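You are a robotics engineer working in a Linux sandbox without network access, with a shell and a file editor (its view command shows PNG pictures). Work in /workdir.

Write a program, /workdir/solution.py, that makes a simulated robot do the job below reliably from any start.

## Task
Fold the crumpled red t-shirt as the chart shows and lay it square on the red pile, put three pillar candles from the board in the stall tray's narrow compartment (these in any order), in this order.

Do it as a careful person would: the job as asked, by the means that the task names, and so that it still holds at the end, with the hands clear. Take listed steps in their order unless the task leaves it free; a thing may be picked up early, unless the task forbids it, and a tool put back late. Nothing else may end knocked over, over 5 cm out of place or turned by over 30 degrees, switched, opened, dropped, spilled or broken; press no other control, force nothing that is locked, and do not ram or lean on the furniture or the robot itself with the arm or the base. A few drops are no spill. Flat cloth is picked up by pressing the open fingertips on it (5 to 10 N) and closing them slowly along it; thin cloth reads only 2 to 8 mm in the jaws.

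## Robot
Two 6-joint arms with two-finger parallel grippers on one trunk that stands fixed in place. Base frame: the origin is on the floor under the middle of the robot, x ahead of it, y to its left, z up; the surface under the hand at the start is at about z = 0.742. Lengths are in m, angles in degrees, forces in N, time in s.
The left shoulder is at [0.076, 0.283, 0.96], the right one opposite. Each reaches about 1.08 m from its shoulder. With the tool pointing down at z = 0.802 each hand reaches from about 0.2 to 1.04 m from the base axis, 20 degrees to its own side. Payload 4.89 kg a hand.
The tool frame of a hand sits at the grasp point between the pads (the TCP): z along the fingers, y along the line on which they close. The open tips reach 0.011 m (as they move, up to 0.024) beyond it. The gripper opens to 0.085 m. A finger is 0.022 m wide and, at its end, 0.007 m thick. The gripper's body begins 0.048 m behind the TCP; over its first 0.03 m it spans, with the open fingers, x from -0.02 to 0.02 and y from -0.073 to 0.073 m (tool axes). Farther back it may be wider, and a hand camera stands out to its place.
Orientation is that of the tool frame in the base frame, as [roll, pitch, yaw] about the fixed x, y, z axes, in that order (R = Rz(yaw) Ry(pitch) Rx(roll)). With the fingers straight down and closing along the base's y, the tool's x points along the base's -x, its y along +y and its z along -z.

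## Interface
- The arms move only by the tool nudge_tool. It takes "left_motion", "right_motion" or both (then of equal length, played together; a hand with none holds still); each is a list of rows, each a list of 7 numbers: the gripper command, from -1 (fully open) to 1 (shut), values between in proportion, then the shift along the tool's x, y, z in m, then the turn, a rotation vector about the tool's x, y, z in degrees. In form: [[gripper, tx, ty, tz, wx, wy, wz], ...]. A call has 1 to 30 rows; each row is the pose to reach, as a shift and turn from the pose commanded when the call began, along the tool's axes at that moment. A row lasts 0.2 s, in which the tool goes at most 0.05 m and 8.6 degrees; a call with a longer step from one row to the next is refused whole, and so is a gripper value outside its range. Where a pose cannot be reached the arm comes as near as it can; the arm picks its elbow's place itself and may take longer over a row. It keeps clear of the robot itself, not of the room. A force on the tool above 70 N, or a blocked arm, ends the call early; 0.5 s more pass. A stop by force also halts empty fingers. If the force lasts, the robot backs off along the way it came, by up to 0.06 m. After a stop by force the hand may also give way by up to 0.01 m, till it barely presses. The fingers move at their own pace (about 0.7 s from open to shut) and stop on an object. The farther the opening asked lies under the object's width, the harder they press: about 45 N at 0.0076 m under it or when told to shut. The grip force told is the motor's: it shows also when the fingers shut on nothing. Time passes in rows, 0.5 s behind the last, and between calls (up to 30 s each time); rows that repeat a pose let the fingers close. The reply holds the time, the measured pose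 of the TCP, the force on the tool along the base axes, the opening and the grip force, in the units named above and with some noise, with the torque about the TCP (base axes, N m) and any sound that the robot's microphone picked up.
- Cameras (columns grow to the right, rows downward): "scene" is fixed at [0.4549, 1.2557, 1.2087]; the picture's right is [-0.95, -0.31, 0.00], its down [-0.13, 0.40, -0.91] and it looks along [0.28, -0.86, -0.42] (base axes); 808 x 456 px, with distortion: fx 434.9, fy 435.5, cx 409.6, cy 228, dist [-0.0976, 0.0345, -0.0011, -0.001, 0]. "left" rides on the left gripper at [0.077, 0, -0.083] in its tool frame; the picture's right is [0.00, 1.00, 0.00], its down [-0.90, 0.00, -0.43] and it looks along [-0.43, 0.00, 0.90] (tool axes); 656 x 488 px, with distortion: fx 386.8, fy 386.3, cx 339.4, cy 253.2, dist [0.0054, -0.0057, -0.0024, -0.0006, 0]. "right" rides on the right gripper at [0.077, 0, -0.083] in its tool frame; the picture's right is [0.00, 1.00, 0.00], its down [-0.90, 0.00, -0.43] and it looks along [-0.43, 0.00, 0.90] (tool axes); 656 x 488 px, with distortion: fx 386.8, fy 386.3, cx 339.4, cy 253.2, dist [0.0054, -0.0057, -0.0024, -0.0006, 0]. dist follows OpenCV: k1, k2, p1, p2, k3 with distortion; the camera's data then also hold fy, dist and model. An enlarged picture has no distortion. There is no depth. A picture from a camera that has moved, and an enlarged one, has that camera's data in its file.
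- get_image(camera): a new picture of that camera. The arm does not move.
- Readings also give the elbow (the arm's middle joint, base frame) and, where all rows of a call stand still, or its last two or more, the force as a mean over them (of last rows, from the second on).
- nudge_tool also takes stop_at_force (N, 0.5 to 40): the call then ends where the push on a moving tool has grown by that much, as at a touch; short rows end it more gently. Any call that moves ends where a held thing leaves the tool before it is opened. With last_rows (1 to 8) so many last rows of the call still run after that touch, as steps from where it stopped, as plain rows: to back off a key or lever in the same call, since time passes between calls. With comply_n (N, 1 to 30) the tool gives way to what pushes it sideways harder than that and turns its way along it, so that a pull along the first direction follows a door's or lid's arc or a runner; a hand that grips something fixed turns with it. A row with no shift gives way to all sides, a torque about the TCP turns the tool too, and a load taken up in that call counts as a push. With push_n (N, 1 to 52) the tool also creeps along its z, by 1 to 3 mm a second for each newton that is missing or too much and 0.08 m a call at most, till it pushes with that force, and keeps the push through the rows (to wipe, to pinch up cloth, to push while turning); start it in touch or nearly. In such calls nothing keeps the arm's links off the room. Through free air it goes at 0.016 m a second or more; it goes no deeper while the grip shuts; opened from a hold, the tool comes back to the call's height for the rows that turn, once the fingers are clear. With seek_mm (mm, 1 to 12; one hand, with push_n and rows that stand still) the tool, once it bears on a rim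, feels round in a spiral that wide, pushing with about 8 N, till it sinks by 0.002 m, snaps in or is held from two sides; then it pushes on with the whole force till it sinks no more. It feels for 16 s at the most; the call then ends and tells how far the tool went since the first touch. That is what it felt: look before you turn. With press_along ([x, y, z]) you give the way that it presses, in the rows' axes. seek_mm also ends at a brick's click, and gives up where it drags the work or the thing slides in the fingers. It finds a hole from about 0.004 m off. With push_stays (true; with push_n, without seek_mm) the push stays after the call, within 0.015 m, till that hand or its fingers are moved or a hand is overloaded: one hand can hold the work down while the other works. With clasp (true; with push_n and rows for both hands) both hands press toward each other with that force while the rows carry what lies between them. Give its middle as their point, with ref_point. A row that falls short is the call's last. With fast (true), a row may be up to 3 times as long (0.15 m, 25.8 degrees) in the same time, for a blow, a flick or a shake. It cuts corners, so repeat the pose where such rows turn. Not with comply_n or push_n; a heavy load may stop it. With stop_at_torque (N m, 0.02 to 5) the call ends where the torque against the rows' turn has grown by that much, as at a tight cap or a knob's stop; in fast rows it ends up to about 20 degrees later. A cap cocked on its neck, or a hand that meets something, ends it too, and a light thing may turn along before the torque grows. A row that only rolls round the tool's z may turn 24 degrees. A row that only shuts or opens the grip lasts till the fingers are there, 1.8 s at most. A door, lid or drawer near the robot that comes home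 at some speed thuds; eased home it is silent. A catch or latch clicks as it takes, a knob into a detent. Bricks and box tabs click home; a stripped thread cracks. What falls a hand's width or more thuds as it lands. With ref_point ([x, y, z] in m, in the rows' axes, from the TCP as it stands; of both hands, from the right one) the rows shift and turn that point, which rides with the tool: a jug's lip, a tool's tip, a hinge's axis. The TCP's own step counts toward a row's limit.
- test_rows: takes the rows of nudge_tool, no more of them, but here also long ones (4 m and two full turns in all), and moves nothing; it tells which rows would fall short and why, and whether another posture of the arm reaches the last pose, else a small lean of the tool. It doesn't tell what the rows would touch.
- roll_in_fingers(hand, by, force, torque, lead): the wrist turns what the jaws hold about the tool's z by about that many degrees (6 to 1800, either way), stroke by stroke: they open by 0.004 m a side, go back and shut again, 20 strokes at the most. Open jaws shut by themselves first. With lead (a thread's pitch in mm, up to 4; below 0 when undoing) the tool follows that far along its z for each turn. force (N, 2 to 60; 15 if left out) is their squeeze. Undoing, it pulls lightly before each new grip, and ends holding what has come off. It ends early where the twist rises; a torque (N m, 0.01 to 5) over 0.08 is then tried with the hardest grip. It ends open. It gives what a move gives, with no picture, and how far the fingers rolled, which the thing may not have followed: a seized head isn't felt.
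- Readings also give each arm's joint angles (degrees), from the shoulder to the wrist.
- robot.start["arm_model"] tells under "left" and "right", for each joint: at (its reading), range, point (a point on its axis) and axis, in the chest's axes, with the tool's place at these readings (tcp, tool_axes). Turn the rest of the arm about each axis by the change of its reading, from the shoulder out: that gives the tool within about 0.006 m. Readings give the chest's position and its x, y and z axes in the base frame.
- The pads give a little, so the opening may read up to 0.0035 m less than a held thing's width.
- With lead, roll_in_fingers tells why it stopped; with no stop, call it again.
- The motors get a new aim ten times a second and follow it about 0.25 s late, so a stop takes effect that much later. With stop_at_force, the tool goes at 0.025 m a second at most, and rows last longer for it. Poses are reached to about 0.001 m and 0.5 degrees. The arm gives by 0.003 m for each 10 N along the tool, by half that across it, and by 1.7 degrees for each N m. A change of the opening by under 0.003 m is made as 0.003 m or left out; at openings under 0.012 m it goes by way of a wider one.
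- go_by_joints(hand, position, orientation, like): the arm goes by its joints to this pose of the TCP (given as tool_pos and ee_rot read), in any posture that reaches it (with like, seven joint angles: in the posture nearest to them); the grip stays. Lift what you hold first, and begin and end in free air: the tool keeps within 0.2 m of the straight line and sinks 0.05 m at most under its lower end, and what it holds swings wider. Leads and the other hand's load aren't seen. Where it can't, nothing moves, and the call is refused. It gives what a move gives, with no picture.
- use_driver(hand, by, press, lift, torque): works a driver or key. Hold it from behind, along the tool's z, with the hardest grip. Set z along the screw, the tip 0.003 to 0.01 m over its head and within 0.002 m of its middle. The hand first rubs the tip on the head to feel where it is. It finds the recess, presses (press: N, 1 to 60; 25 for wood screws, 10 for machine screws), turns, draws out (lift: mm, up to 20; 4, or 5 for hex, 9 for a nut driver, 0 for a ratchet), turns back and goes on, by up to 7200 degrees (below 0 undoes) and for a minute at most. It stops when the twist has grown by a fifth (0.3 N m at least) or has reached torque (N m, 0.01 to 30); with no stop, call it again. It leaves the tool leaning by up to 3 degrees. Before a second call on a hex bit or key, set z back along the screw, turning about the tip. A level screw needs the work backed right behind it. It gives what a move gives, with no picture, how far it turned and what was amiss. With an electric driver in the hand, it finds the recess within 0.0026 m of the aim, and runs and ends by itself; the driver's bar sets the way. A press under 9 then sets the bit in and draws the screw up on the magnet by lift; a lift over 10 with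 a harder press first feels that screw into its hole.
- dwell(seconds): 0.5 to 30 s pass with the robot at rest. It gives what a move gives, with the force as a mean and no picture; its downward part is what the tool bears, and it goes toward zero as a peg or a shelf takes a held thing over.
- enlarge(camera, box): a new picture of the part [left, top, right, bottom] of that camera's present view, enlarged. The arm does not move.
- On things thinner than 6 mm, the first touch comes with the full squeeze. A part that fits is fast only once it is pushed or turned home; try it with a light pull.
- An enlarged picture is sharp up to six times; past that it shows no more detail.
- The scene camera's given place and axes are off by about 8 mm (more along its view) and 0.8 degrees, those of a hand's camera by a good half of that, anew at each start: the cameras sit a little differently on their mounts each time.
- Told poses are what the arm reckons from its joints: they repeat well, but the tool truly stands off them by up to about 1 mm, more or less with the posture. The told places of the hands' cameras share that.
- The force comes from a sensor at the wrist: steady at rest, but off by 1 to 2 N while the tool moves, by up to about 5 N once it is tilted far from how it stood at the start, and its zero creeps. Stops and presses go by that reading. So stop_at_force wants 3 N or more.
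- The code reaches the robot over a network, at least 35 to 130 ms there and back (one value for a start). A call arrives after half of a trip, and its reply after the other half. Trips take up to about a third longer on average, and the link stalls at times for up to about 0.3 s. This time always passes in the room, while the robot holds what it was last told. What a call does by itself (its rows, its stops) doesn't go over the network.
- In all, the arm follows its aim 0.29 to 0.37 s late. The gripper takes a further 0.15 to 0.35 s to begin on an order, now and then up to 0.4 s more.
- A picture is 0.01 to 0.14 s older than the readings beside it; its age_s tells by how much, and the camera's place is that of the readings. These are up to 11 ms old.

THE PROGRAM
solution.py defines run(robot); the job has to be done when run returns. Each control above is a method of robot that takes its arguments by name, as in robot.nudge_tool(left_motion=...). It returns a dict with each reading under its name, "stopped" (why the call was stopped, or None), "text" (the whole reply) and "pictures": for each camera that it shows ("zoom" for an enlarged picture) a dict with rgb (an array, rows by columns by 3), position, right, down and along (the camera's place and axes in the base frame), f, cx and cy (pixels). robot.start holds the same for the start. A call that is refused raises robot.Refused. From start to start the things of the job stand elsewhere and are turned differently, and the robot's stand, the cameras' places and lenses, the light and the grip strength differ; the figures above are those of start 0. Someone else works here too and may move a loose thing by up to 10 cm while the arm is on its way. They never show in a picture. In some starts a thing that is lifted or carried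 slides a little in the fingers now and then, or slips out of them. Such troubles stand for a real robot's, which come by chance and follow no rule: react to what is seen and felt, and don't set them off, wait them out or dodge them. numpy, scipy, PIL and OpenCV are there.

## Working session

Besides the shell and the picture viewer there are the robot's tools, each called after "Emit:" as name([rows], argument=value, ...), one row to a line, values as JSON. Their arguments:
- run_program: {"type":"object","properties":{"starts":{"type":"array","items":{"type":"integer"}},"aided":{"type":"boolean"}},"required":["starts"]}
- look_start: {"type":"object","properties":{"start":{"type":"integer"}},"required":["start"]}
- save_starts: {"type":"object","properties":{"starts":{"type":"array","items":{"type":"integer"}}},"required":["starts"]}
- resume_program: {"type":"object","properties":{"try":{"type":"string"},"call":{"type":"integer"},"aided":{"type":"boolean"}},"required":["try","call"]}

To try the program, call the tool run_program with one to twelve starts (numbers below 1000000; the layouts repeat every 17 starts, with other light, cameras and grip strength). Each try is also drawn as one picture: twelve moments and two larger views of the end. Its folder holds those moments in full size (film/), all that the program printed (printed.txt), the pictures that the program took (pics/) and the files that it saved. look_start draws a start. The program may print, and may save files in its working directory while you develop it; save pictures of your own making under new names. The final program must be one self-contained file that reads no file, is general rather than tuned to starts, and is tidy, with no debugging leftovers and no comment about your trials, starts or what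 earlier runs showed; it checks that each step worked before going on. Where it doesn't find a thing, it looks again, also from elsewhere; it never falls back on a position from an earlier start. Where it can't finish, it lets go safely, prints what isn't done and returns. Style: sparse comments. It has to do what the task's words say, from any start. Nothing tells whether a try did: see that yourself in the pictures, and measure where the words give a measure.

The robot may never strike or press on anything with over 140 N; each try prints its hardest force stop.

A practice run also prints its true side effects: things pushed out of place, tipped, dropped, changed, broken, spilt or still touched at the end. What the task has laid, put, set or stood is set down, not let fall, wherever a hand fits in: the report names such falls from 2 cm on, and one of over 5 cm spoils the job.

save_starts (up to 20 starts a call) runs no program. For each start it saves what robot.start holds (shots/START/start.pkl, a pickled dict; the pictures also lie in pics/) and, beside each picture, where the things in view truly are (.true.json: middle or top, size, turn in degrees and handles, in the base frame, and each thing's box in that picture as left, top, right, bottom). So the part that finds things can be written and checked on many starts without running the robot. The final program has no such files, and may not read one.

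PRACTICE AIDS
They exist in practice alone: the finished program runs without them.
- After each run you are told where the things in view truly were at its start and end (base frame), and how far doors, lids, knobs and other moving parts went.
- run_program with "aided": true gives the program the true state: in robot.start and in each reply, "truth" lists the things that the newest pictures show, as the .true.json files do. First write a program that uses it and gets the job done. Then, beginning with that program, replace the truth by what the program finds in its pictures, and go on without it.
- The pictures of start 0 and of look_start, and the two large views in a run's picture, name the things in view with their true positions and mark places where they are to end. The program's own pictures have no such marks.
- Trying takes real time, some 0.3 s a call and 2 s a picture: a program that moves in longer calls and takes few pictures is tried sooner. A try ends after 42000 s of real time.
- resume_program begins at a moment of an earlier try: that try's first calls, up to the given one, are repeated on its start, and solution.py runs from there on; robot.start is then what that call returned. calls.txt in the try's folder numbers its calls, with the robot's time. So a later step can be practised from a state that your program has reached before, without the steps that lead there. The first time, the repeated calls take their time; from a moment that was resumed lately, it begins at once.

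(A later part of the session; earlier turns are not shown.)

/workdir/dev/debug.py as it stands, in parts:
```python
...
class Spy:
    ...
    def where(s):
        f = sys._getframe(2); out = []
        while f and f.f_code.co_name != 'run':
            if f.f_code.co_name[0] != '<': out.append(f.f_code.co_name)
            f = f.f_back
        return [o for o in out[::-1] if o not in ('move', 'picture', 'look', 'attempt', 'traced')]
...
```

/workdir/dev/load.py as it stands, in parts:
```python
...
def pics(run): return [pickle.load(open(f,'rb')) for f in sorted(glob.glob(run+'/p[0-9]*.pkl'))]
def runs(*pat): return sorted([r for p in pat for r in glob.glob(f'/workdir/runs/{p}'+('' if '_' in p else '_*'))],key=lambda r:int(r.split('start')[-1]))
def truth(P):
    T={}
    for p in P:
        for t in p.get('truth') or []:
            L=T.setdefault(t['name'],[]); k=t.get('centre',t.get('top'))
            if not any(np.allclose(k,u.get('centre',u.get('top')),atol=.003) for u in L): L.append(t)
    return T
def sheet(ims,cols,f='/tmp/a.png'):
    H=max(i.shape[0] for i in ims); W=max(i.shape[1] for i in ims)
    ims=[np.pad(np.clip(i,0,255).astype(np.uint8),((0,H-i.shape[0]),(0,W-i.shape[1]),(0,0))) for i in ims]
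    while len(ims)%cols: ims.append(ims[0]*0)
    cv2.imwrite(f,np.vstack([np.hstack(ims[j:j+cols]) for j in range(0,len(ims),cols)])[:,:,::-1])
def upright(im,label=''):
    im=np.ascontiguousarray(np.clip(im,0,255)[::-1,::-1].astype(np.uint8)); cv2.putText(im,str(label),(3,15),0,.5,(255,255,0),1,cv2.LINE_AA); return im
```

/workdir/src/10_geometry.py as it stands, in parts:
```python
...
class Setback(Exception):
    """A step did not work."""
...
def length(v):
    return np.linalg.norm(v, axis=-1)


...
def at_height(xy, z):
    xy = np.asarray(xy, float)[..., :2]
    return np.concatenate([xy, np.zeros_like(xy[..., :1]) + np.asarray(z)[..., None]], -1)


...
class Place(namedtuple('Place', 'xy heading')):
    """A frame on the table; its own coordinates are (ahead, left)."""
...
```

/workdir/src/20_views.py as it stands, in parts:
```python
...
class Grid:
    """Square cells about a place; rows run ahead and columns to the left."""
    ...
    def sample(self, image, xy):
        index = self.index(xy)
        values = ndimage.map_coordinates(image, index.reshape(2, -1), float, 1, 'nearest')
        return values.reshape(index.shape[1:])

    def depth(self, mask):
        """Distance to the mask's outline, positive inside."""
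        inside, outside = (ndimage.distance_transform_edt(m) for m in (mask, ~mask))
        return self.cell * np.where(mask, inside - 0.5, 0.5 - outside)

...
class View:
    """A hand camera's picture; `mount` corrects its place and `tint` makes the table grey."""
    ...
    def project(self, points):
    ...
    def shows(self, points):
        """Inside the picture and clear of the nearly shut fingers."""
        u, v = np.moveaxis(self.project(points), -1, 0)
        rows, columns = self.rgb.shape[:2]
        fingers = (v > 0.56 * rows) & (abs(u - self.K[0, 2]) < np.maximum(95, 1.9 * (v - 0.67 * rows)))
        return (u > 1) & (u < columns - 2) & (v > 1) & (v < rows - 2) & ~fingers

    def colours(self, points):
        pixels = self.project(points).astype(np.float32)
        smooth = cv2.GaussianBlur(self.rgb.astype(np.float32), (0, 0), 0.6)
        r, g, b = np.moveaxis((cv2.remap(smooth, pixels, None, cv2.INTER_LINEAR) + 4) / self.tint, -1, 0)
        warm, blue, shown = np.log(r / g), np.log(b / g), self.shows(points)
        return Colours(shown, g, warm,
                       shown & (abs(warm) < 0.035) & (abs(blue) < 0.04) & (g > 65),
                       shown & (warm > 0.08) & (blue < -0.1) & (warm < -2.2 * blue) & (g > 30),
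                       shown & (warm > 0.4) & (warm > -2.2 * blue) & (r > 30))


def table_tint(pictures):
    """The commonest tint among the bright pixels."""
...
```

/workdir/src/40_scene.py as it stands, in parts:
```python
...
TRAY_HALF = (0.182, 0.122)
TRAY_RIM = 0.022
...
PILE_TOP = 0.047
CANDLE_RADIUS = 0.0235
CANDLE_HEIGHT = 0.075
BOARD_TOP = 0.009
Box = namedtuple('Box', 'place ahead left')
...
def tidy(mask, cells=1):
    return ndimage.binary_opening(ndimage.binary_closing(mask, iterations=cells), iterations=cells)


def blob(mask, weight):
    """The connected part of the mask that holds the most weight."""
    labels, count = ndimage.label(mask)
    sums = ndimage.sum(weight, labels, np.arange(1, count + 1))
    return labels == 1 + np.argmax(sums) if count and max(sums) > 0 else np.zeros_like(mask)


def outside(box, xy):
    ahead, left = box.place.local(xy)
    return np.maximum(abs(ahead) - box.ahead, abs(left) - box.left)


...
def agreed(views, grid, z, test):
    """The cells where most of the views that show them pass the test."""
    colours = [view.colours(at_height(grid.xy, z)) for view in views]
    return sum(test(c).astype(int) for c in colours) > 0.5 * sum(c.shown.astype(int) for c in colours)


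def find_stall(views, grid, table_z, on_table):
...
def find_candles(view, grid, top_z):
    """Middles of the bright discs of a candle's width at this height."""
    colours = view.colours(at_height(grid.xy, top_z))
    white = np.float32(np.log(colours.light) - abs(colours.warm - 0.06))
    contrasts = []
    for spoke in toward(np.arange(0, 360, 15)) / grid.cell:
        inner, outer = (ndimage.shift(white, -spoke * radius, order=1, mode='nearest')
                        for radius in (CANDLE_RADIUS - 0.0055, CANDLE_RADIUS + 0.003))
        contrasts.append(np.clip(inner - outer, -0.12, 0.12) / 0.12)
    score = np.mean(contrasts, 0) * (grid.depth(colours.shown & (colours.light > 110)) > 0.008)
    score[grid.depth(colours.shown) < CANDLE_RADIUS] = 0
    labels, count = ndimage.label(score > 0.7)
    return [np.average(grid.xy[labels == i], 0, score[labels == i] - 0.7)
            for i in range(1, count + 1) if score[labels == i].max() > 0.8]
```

View /tmp/a.png

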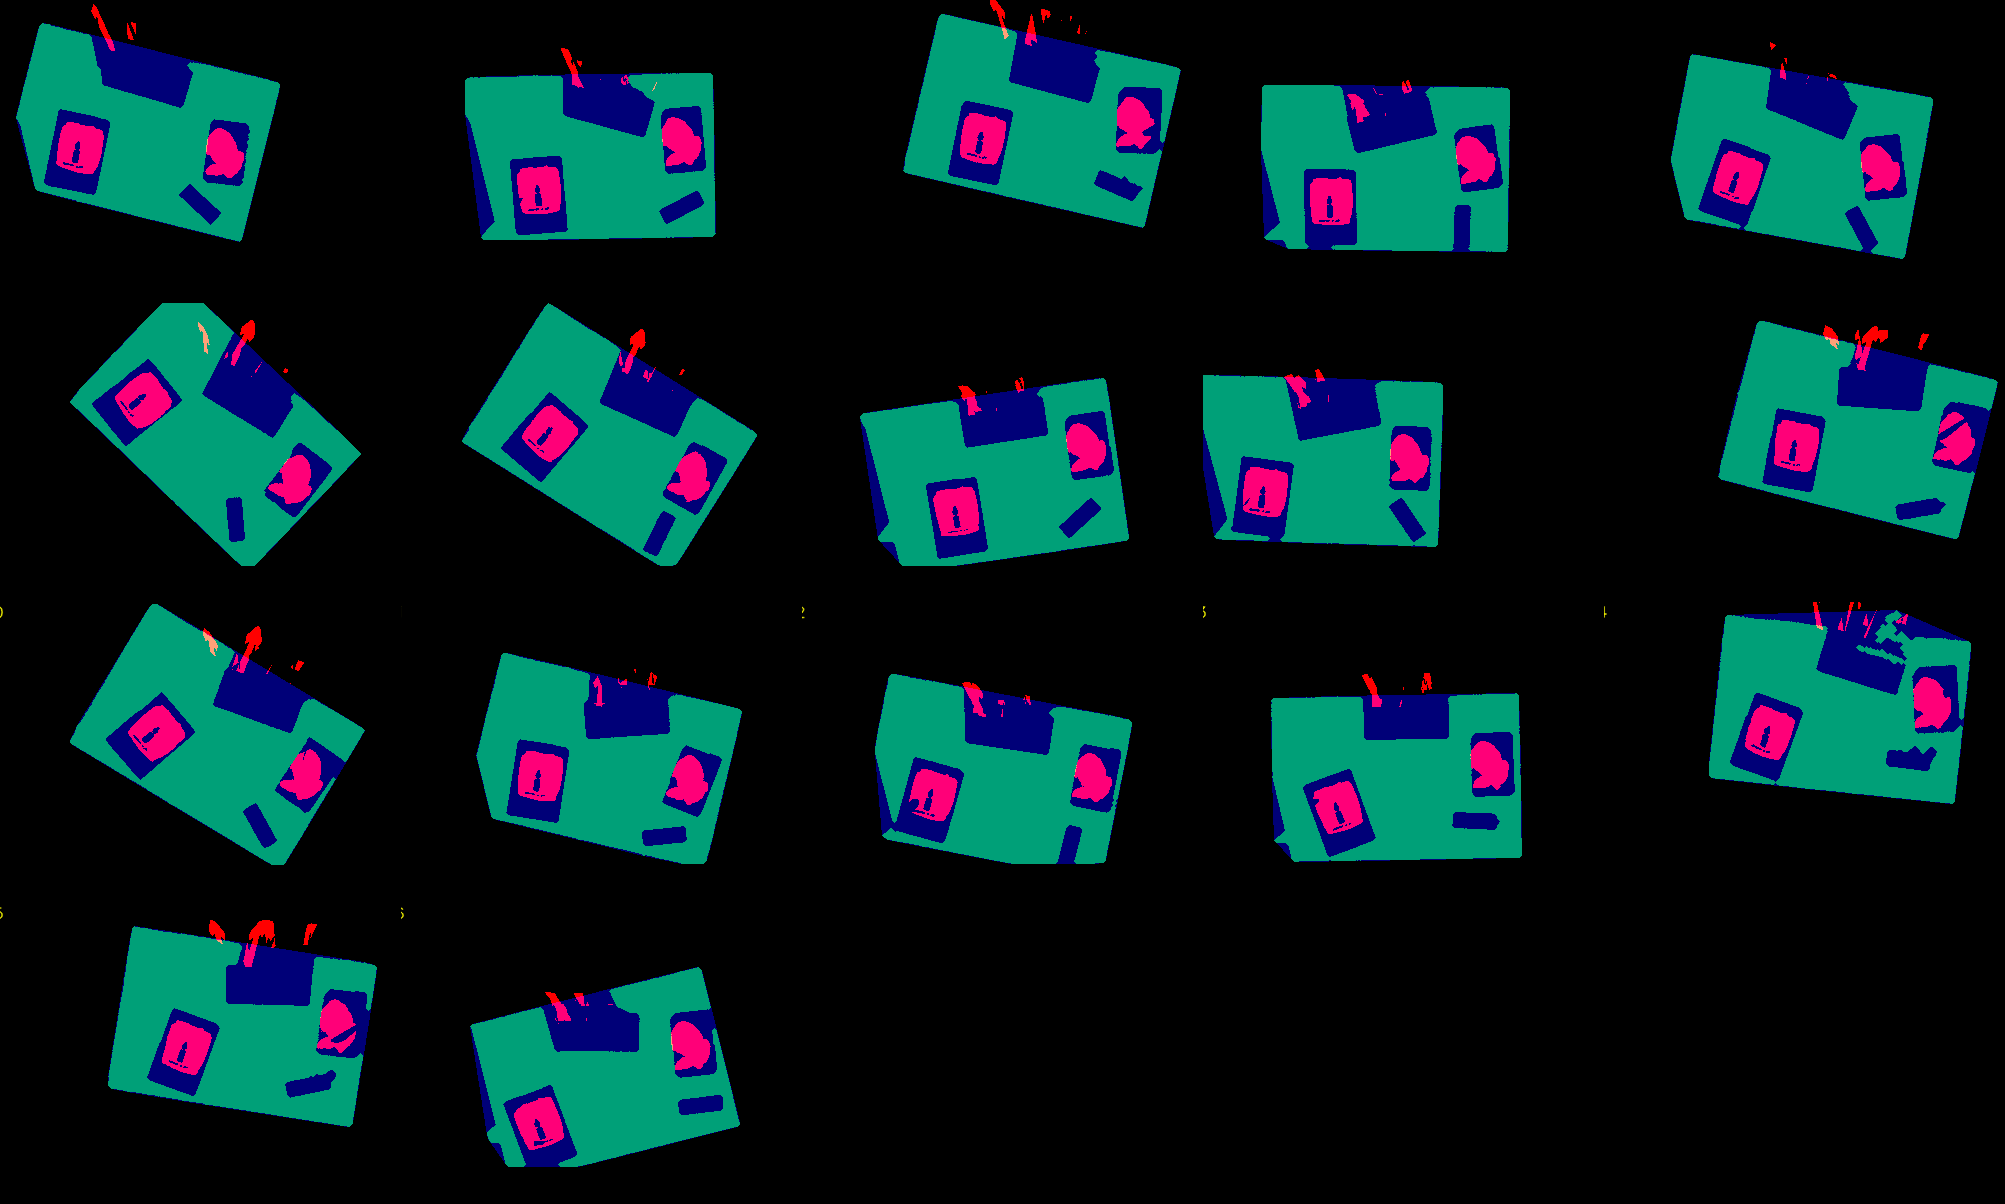

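```bash
cd /workdir && cat > /tmp/t.py <<'E'
exec(open('/workdir/dev/load.py').read())
ims=[]
for run,cx,cy,z in(('006',.6,.1,.747),('013',.6,.1,.747),('014',.6,.1,.747),('015',.6,.1,.747),('029',.6,.1,.747),('030',.6,.25,.749)):
    P=[p for p in pics(runs(run+'_start37')[0]) if 'position' in p and p['rgb'].shape[1]==656 and 'dist' in p]; p=P[-1]
    g=Grid(Place(np.array([cx,cy]),0),.28,.32,.001); v=View(p)
    im=upright(cv2.remap(p['rgb'],v.project(at_height(g.xy,z)).astype('f4'),None,cv2.INTER_CUBIC),run)
    im[80::100,20::10]=255; im[::10,20::100]=255
    ims.append(im); print([ (t['own_corners'],t['neck']) for t in p['truth'] if t['name']=='red t-shirt'])
sheet(ims,3)
E
python3 /tmp/t.py
```

```text
[([[0.68, 0.054, 0.752], [0.777, -0.128, 0.748], [0.793, -0.053, 0.752], [0.414, 0.303, 0.753]], [0.665, 0.202, 0.746])]
[([[0.813, 0.233, 0.746], [0.794, -0.098, 0.756], [0.453, -0.125, 0.761], [0.496, 0.25, 0.761]], [0.463, 0.109, 0.75])]
[([[0.411, 0.269, 0.756], [0.406, -0.065, 0.765], [0.747, -0.099, 0.747], [0.696, 0.263, 0.745]], [0.818, 0.126, 0.748])]
[([[0.386, 0.28, 0.749], [0.382, -0.056, 0.746], [0.737, -0.14, 0.746], [0.738, 0.261, 0.745]], [0.826, 0.103, 0.746])]
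[([[0.387, 0.25, 0.753], [0.381, 0.048, 0.748], [0.758, 0.114, 0.745], [0.742, 0.238, 0.745]], [0.834, 0.066, 0.746])]
[([[0.383, 0.166, 0.746], [0.379, 0.068, 0.746], [0.756, 0.12, 0.745], [0.754, 0.072, 0.749]], [0.842, 0.088, 0.746])]
```

View /tmp/a.png

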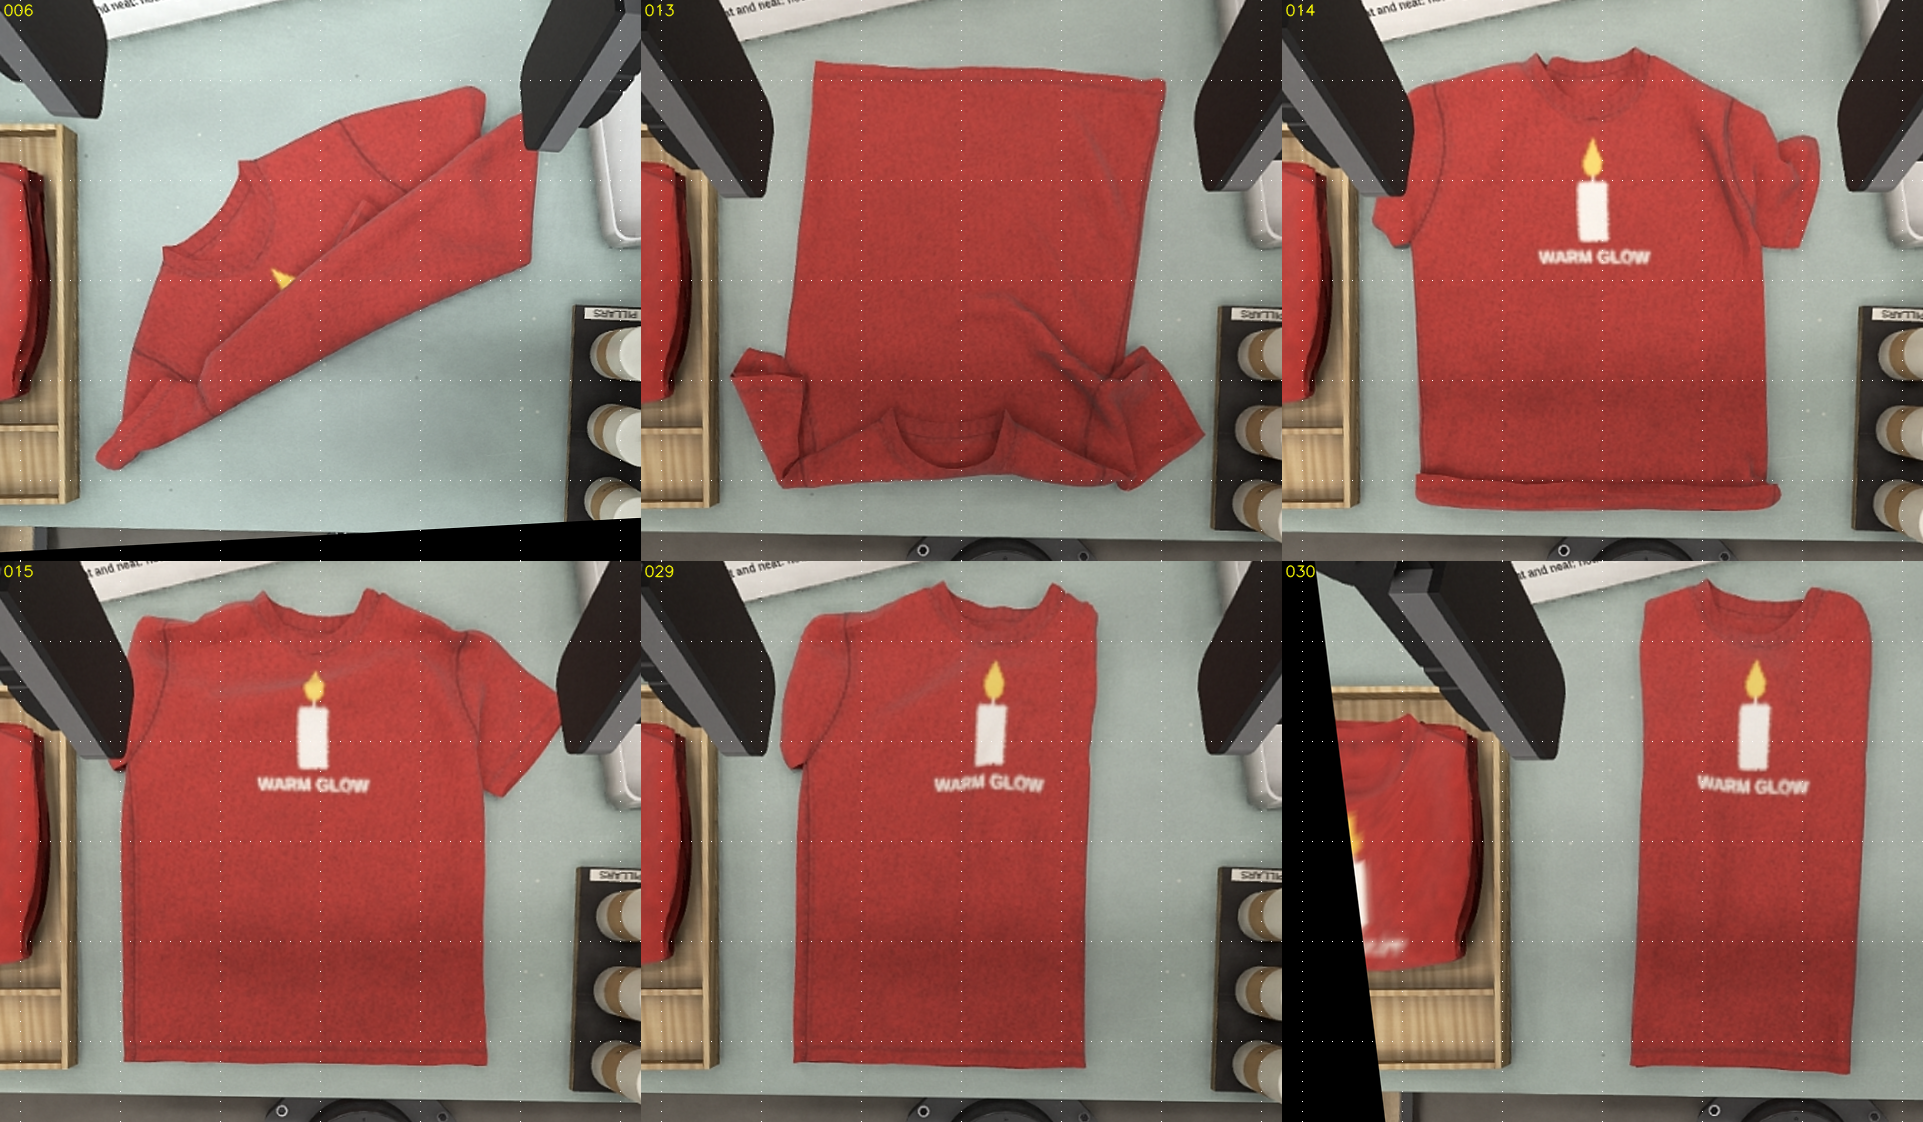

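```bash
cd /workdir && cat > /tmp/t.py <<'E'
exec(open('/workdir/dev/load.py').read())
# union of finger masks over all cameras
U=0
for run in runs('036','037'):
    P=pics(run)
    for h in HANDS:
        m=np.max([cv2.blur(p['rgb'],(3,3)).mean(-1) for p in P if p['cam']==h],0)
        U=U+(m<75)
im=np.dstack([U*255/34]*3)**.5*16
u,v=np.meshgrid(np.arange(656),np.arange(488))
f=(v>.57*488)&(abs(u-339.4)<np.maximum(105,1.9*(v-.63*488)))
im[f,0]=np.maximum(im[f,0],90)
M=pickle.load(open('/tmp/mounts.pkl','rb')); run=runs('037_start11')[0]; P=pics(run); T=truth(P); zt=T['pillar candle'][0]['foot_top_z'][0]-.009
tint={h:table_tint([p for p in P if p['cam']==h]) for h in HANDS}
tcs=np.array([c['centre'][:2] for c in T['pillar candle']]); gc=Grid(Place(tcs.mean(0),0),.3,.3,.002); ims=[im]
for p in P[1],P[5]:
    v=View(p,M[run][p['cam']],tint[p['cam']]); i=p['rgb'].copy()
    for x in find_candles(v,gc,zt+.084): cv2.circle(i,v.project(at_height(x,zt+.084)).astype(int),4,(0,0,255),-1)
    ims.append(i)
sheet(ims,3)
E
python3 /tmp/t.py
```

```text
(no output)
```

View /tmp/a.png

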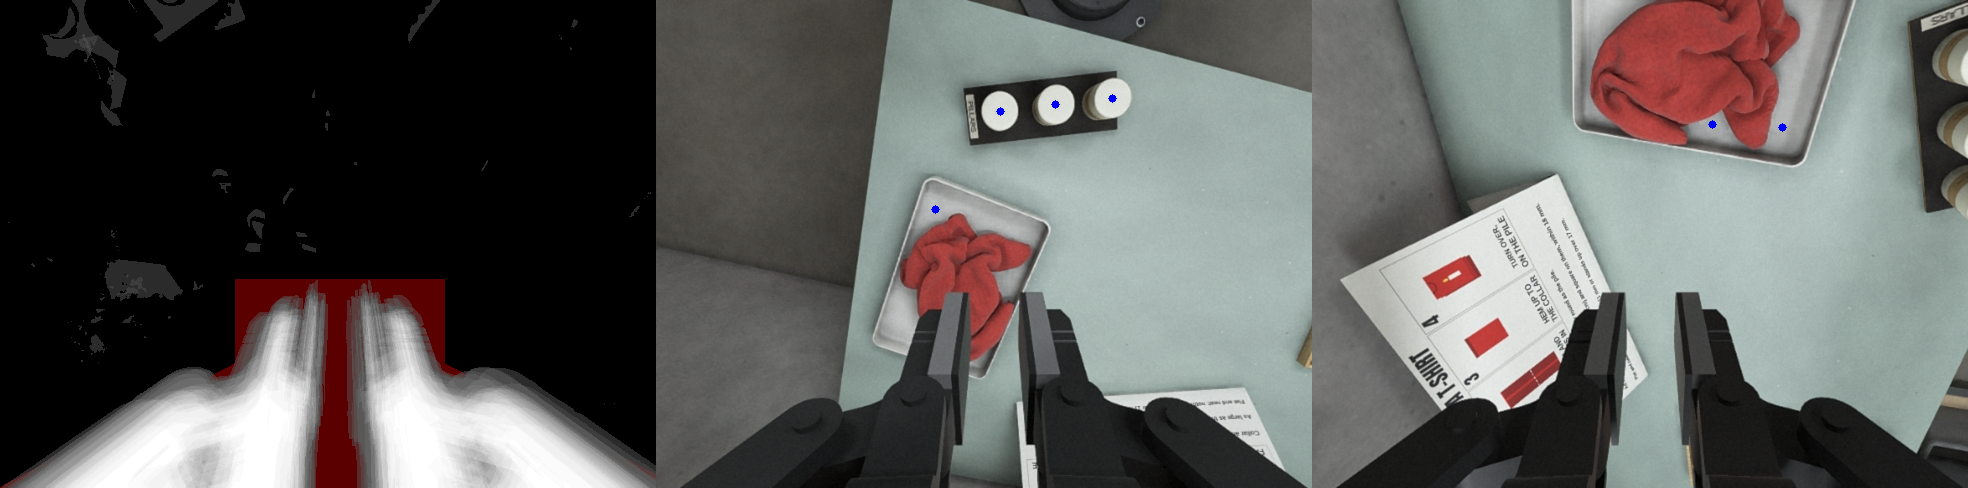

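```bash
cd /workdir && python3 - <<'E'
s=open('src/20_views.py').read()
s=s.replace('''        fingers = (v > 0.56 * rows) & (abs(u - self.K[0, 2]) < np.maximum(95, 1.9 * (v - 0.67 * rows)))
        return (u > 1) & (u < columns - 2) & (v > 1) & (v < rows - 2) & ~fingers
''','''        fingers = (v > 0.565 * rows) & (abs(u - self.K[0, 2]) < 0.17 * columns)
        return (u > 1) & (u < columns - 2) & (v > 1) & (v < 0.74 * rows) & ~fingers
''')
s=s.replace("& (g > 65),","& (g > 65) & (g < 240),")
open('src/20_views.py','w').write(s)
s=open('src/40_scene.py').read()
s=s.replace('''    score = np.mean(contrasts, 0) * (grid.depth(colours.shown & (colours.light > 110)) > 0.008)
''','''    table = np.median(colours.light[colours.table]) if colours.table.any() else 150
    score = np.mean(contrasts, 0) * (ndimage.median_filter(colours.light, 7) > min(1.13 * table, 238))
''')
s+='''

class Bench:
    """What is known of the table: its top, what stands on it and how high."""

    def __init__(self, views, z):
        self.z = z
        self.grid = grid = Grid(Place(np.array([0.85, 0.1]), 0), 0.75, 1.1, 0.005)
        free = np.any([tidy(view.colours(at_height(grid.xy, z)).table, 2) for view in views], 0)
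        self.free = free = blob(free, free)
        if not free.any():
            raise Setback('the table was not found')
        corners = cv2.convexHull(np.int32(np.argwhere(free)[:, ::-1]))
        self.edge = grid.depth(cv2.fillConvexPoly(np.zeros(grid.shape, np.uint8), corners, 1) > 0)
        self.stall = find_stall(views, grid, z, self.edge > -0.08)
        if self.stall is None:
            raise Setback('the stall tray was not found')
        things = (self.edge > 0) & ~free & (outside(Box(self.stall.tray, *TRAY_HALF), grid.xy) > 0.015)
        red = agreed(views, grid, z + 0.02, lambda c: c.red) & things
        shirt = blob(red, red)
        if not shirt.any():
            raise Setback('the shirt was not found')
        self.shirt = grid.xy[shirt].mean(0)
        things = ndimage.binary_opening(things & (grid.depth(ndimage.binary_fill_holes(shirt)) < -0.015),
                                        iterations=1)
        self.things = tidy(ndimage.binary_fill_holes(tidy(things, 4) | things), 3) & ~free
        fine = Grid(Place(np.array([0.7, 0.0]), 0), 0.5, 0.8, 0.0025)
        self.candles = []
        for xy in itertools.chain(*(find_candles(view, fine, z + BOARD_TOP + CANDLE_HEIGHT) for view in views)):
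            if self.inside(xy) > 0 and all(length(xy - other) > CANDLE_RADIUS for other in self.candles):
                self.candles.append(xy)
        beyond_shirt = length(grid.xy - self.shirt) > 0.21
        for xy in self.candles:
            beyond_shirt &= length(grid.xy - xy) > 0.09
        self.relief = np.where(beyond_shirt, np.clip(2.5 * grid.depth(self.things), 0, 0.3), 0.04 * self.things)
        self.update()

    def update(self):
        grid = self.grid
        heights = np.maximum.reduce(
            [self.relief, TRAY_RIM * (outside(Box(self.stall.tray, *TRAY_HALF), grid.xy) < 0),
             (PILE_TOP + 0.025) * (outside(self.stall.pile, grid.xy) < 0)]
            + [0.095 * (length(grid.xy - xy) < CANDLE_RADIUS) for xy in self.candles])
        self.heights = self.z + ndimage.maximum_filter(heights, 7)
        self.room = -grid.depth(self.things | (heights == 0.095))

    def inside(self, xy):
        return self.grid.sample(self.edge, xy)

    def clear(self, xy, tray=True):
        """Distance to the nearest thing on the table."""
        room = self.grid.sample(self.room, xy)
        return np.minimum(room, outside(Box(self.stall.tray, *TRAY_HALF), xy)) if tray else room
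'''
open('src/40_scene.py','w').write(s)
E
cat > dev/benches.py <<'E'
exec(open('/workdir/dev/load.py').read())
M=pickle.load(open('/tmp/mounts.pkl','rb')); ims=[]; B={}
for run in runs('036','037'):
    P=pics(run); T=truth(P); zt=T['pillar candle'][0]['foot_top_z'][0]-.009
    tint={h:table_tint([p for p in P if p['cam']==h]) for h in HANDS}
    V=[View(p,M[run][p['cam']],tint[p['cam']]) for p in P]
    t0=time.time(); b=Bench(V,zt); B[int(run.split('start')[-1])]=b.__dict__
    tcs=np.array([c['centre'][:2] for c in T['pillar candle']])
    print(run[-7:],round(time.time()-t0,1),[int(length(tcs-x).min()*1e3) for x in b.candles])
    ims.append(upright(np.dstack([(b.heights-zt)*1500,b.things*120,(b.edge>0)*120]),run[-2:]))
pickle.dump(B,open('/tmp/benches.pkl','wb'))
sheet([cv2.resize(i,None,fx=.7,fy=.7) for i in ims],6)
E
python3 dev/benches.py
```

```text
_start0 3.9 [2, 1, 2, 548, 551]
_start1 3.5 [1, 1, 617, 2, 171]
_start2 3.5 [3, 1, 627, 1, 637]
_start3 3.5 [2, 1, 639, 1, 634, 211]
_start4 3.6 [1, 2, 602, 0, 600]
_start5 3.5 [2, 1, 2, 663, 635, 671]
_start6 3.6 [2, 2, 3, 701, 708]
_start7 3.5 [0, 539, 5, 545, 1]
_start8 3.4 [1, 1, 650, 1, 174]
_start9 3.5 [2, 2, 2, 576, 610, 617, 587]
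start10 3.3 [1, 0, 1, 615, 617]
start11 3.5 [2, 3, 581, 2, 589]
start12 3.3 [7, 706, 0]
start13 3.4 [2, 591, 2, 2, 592]
start14 3.3 [9, 645, 3, 2, 647]
start15 3.2 [2, 578, 2, 2, 585]
start16 3.3 [699, 0, 0, 0]
```

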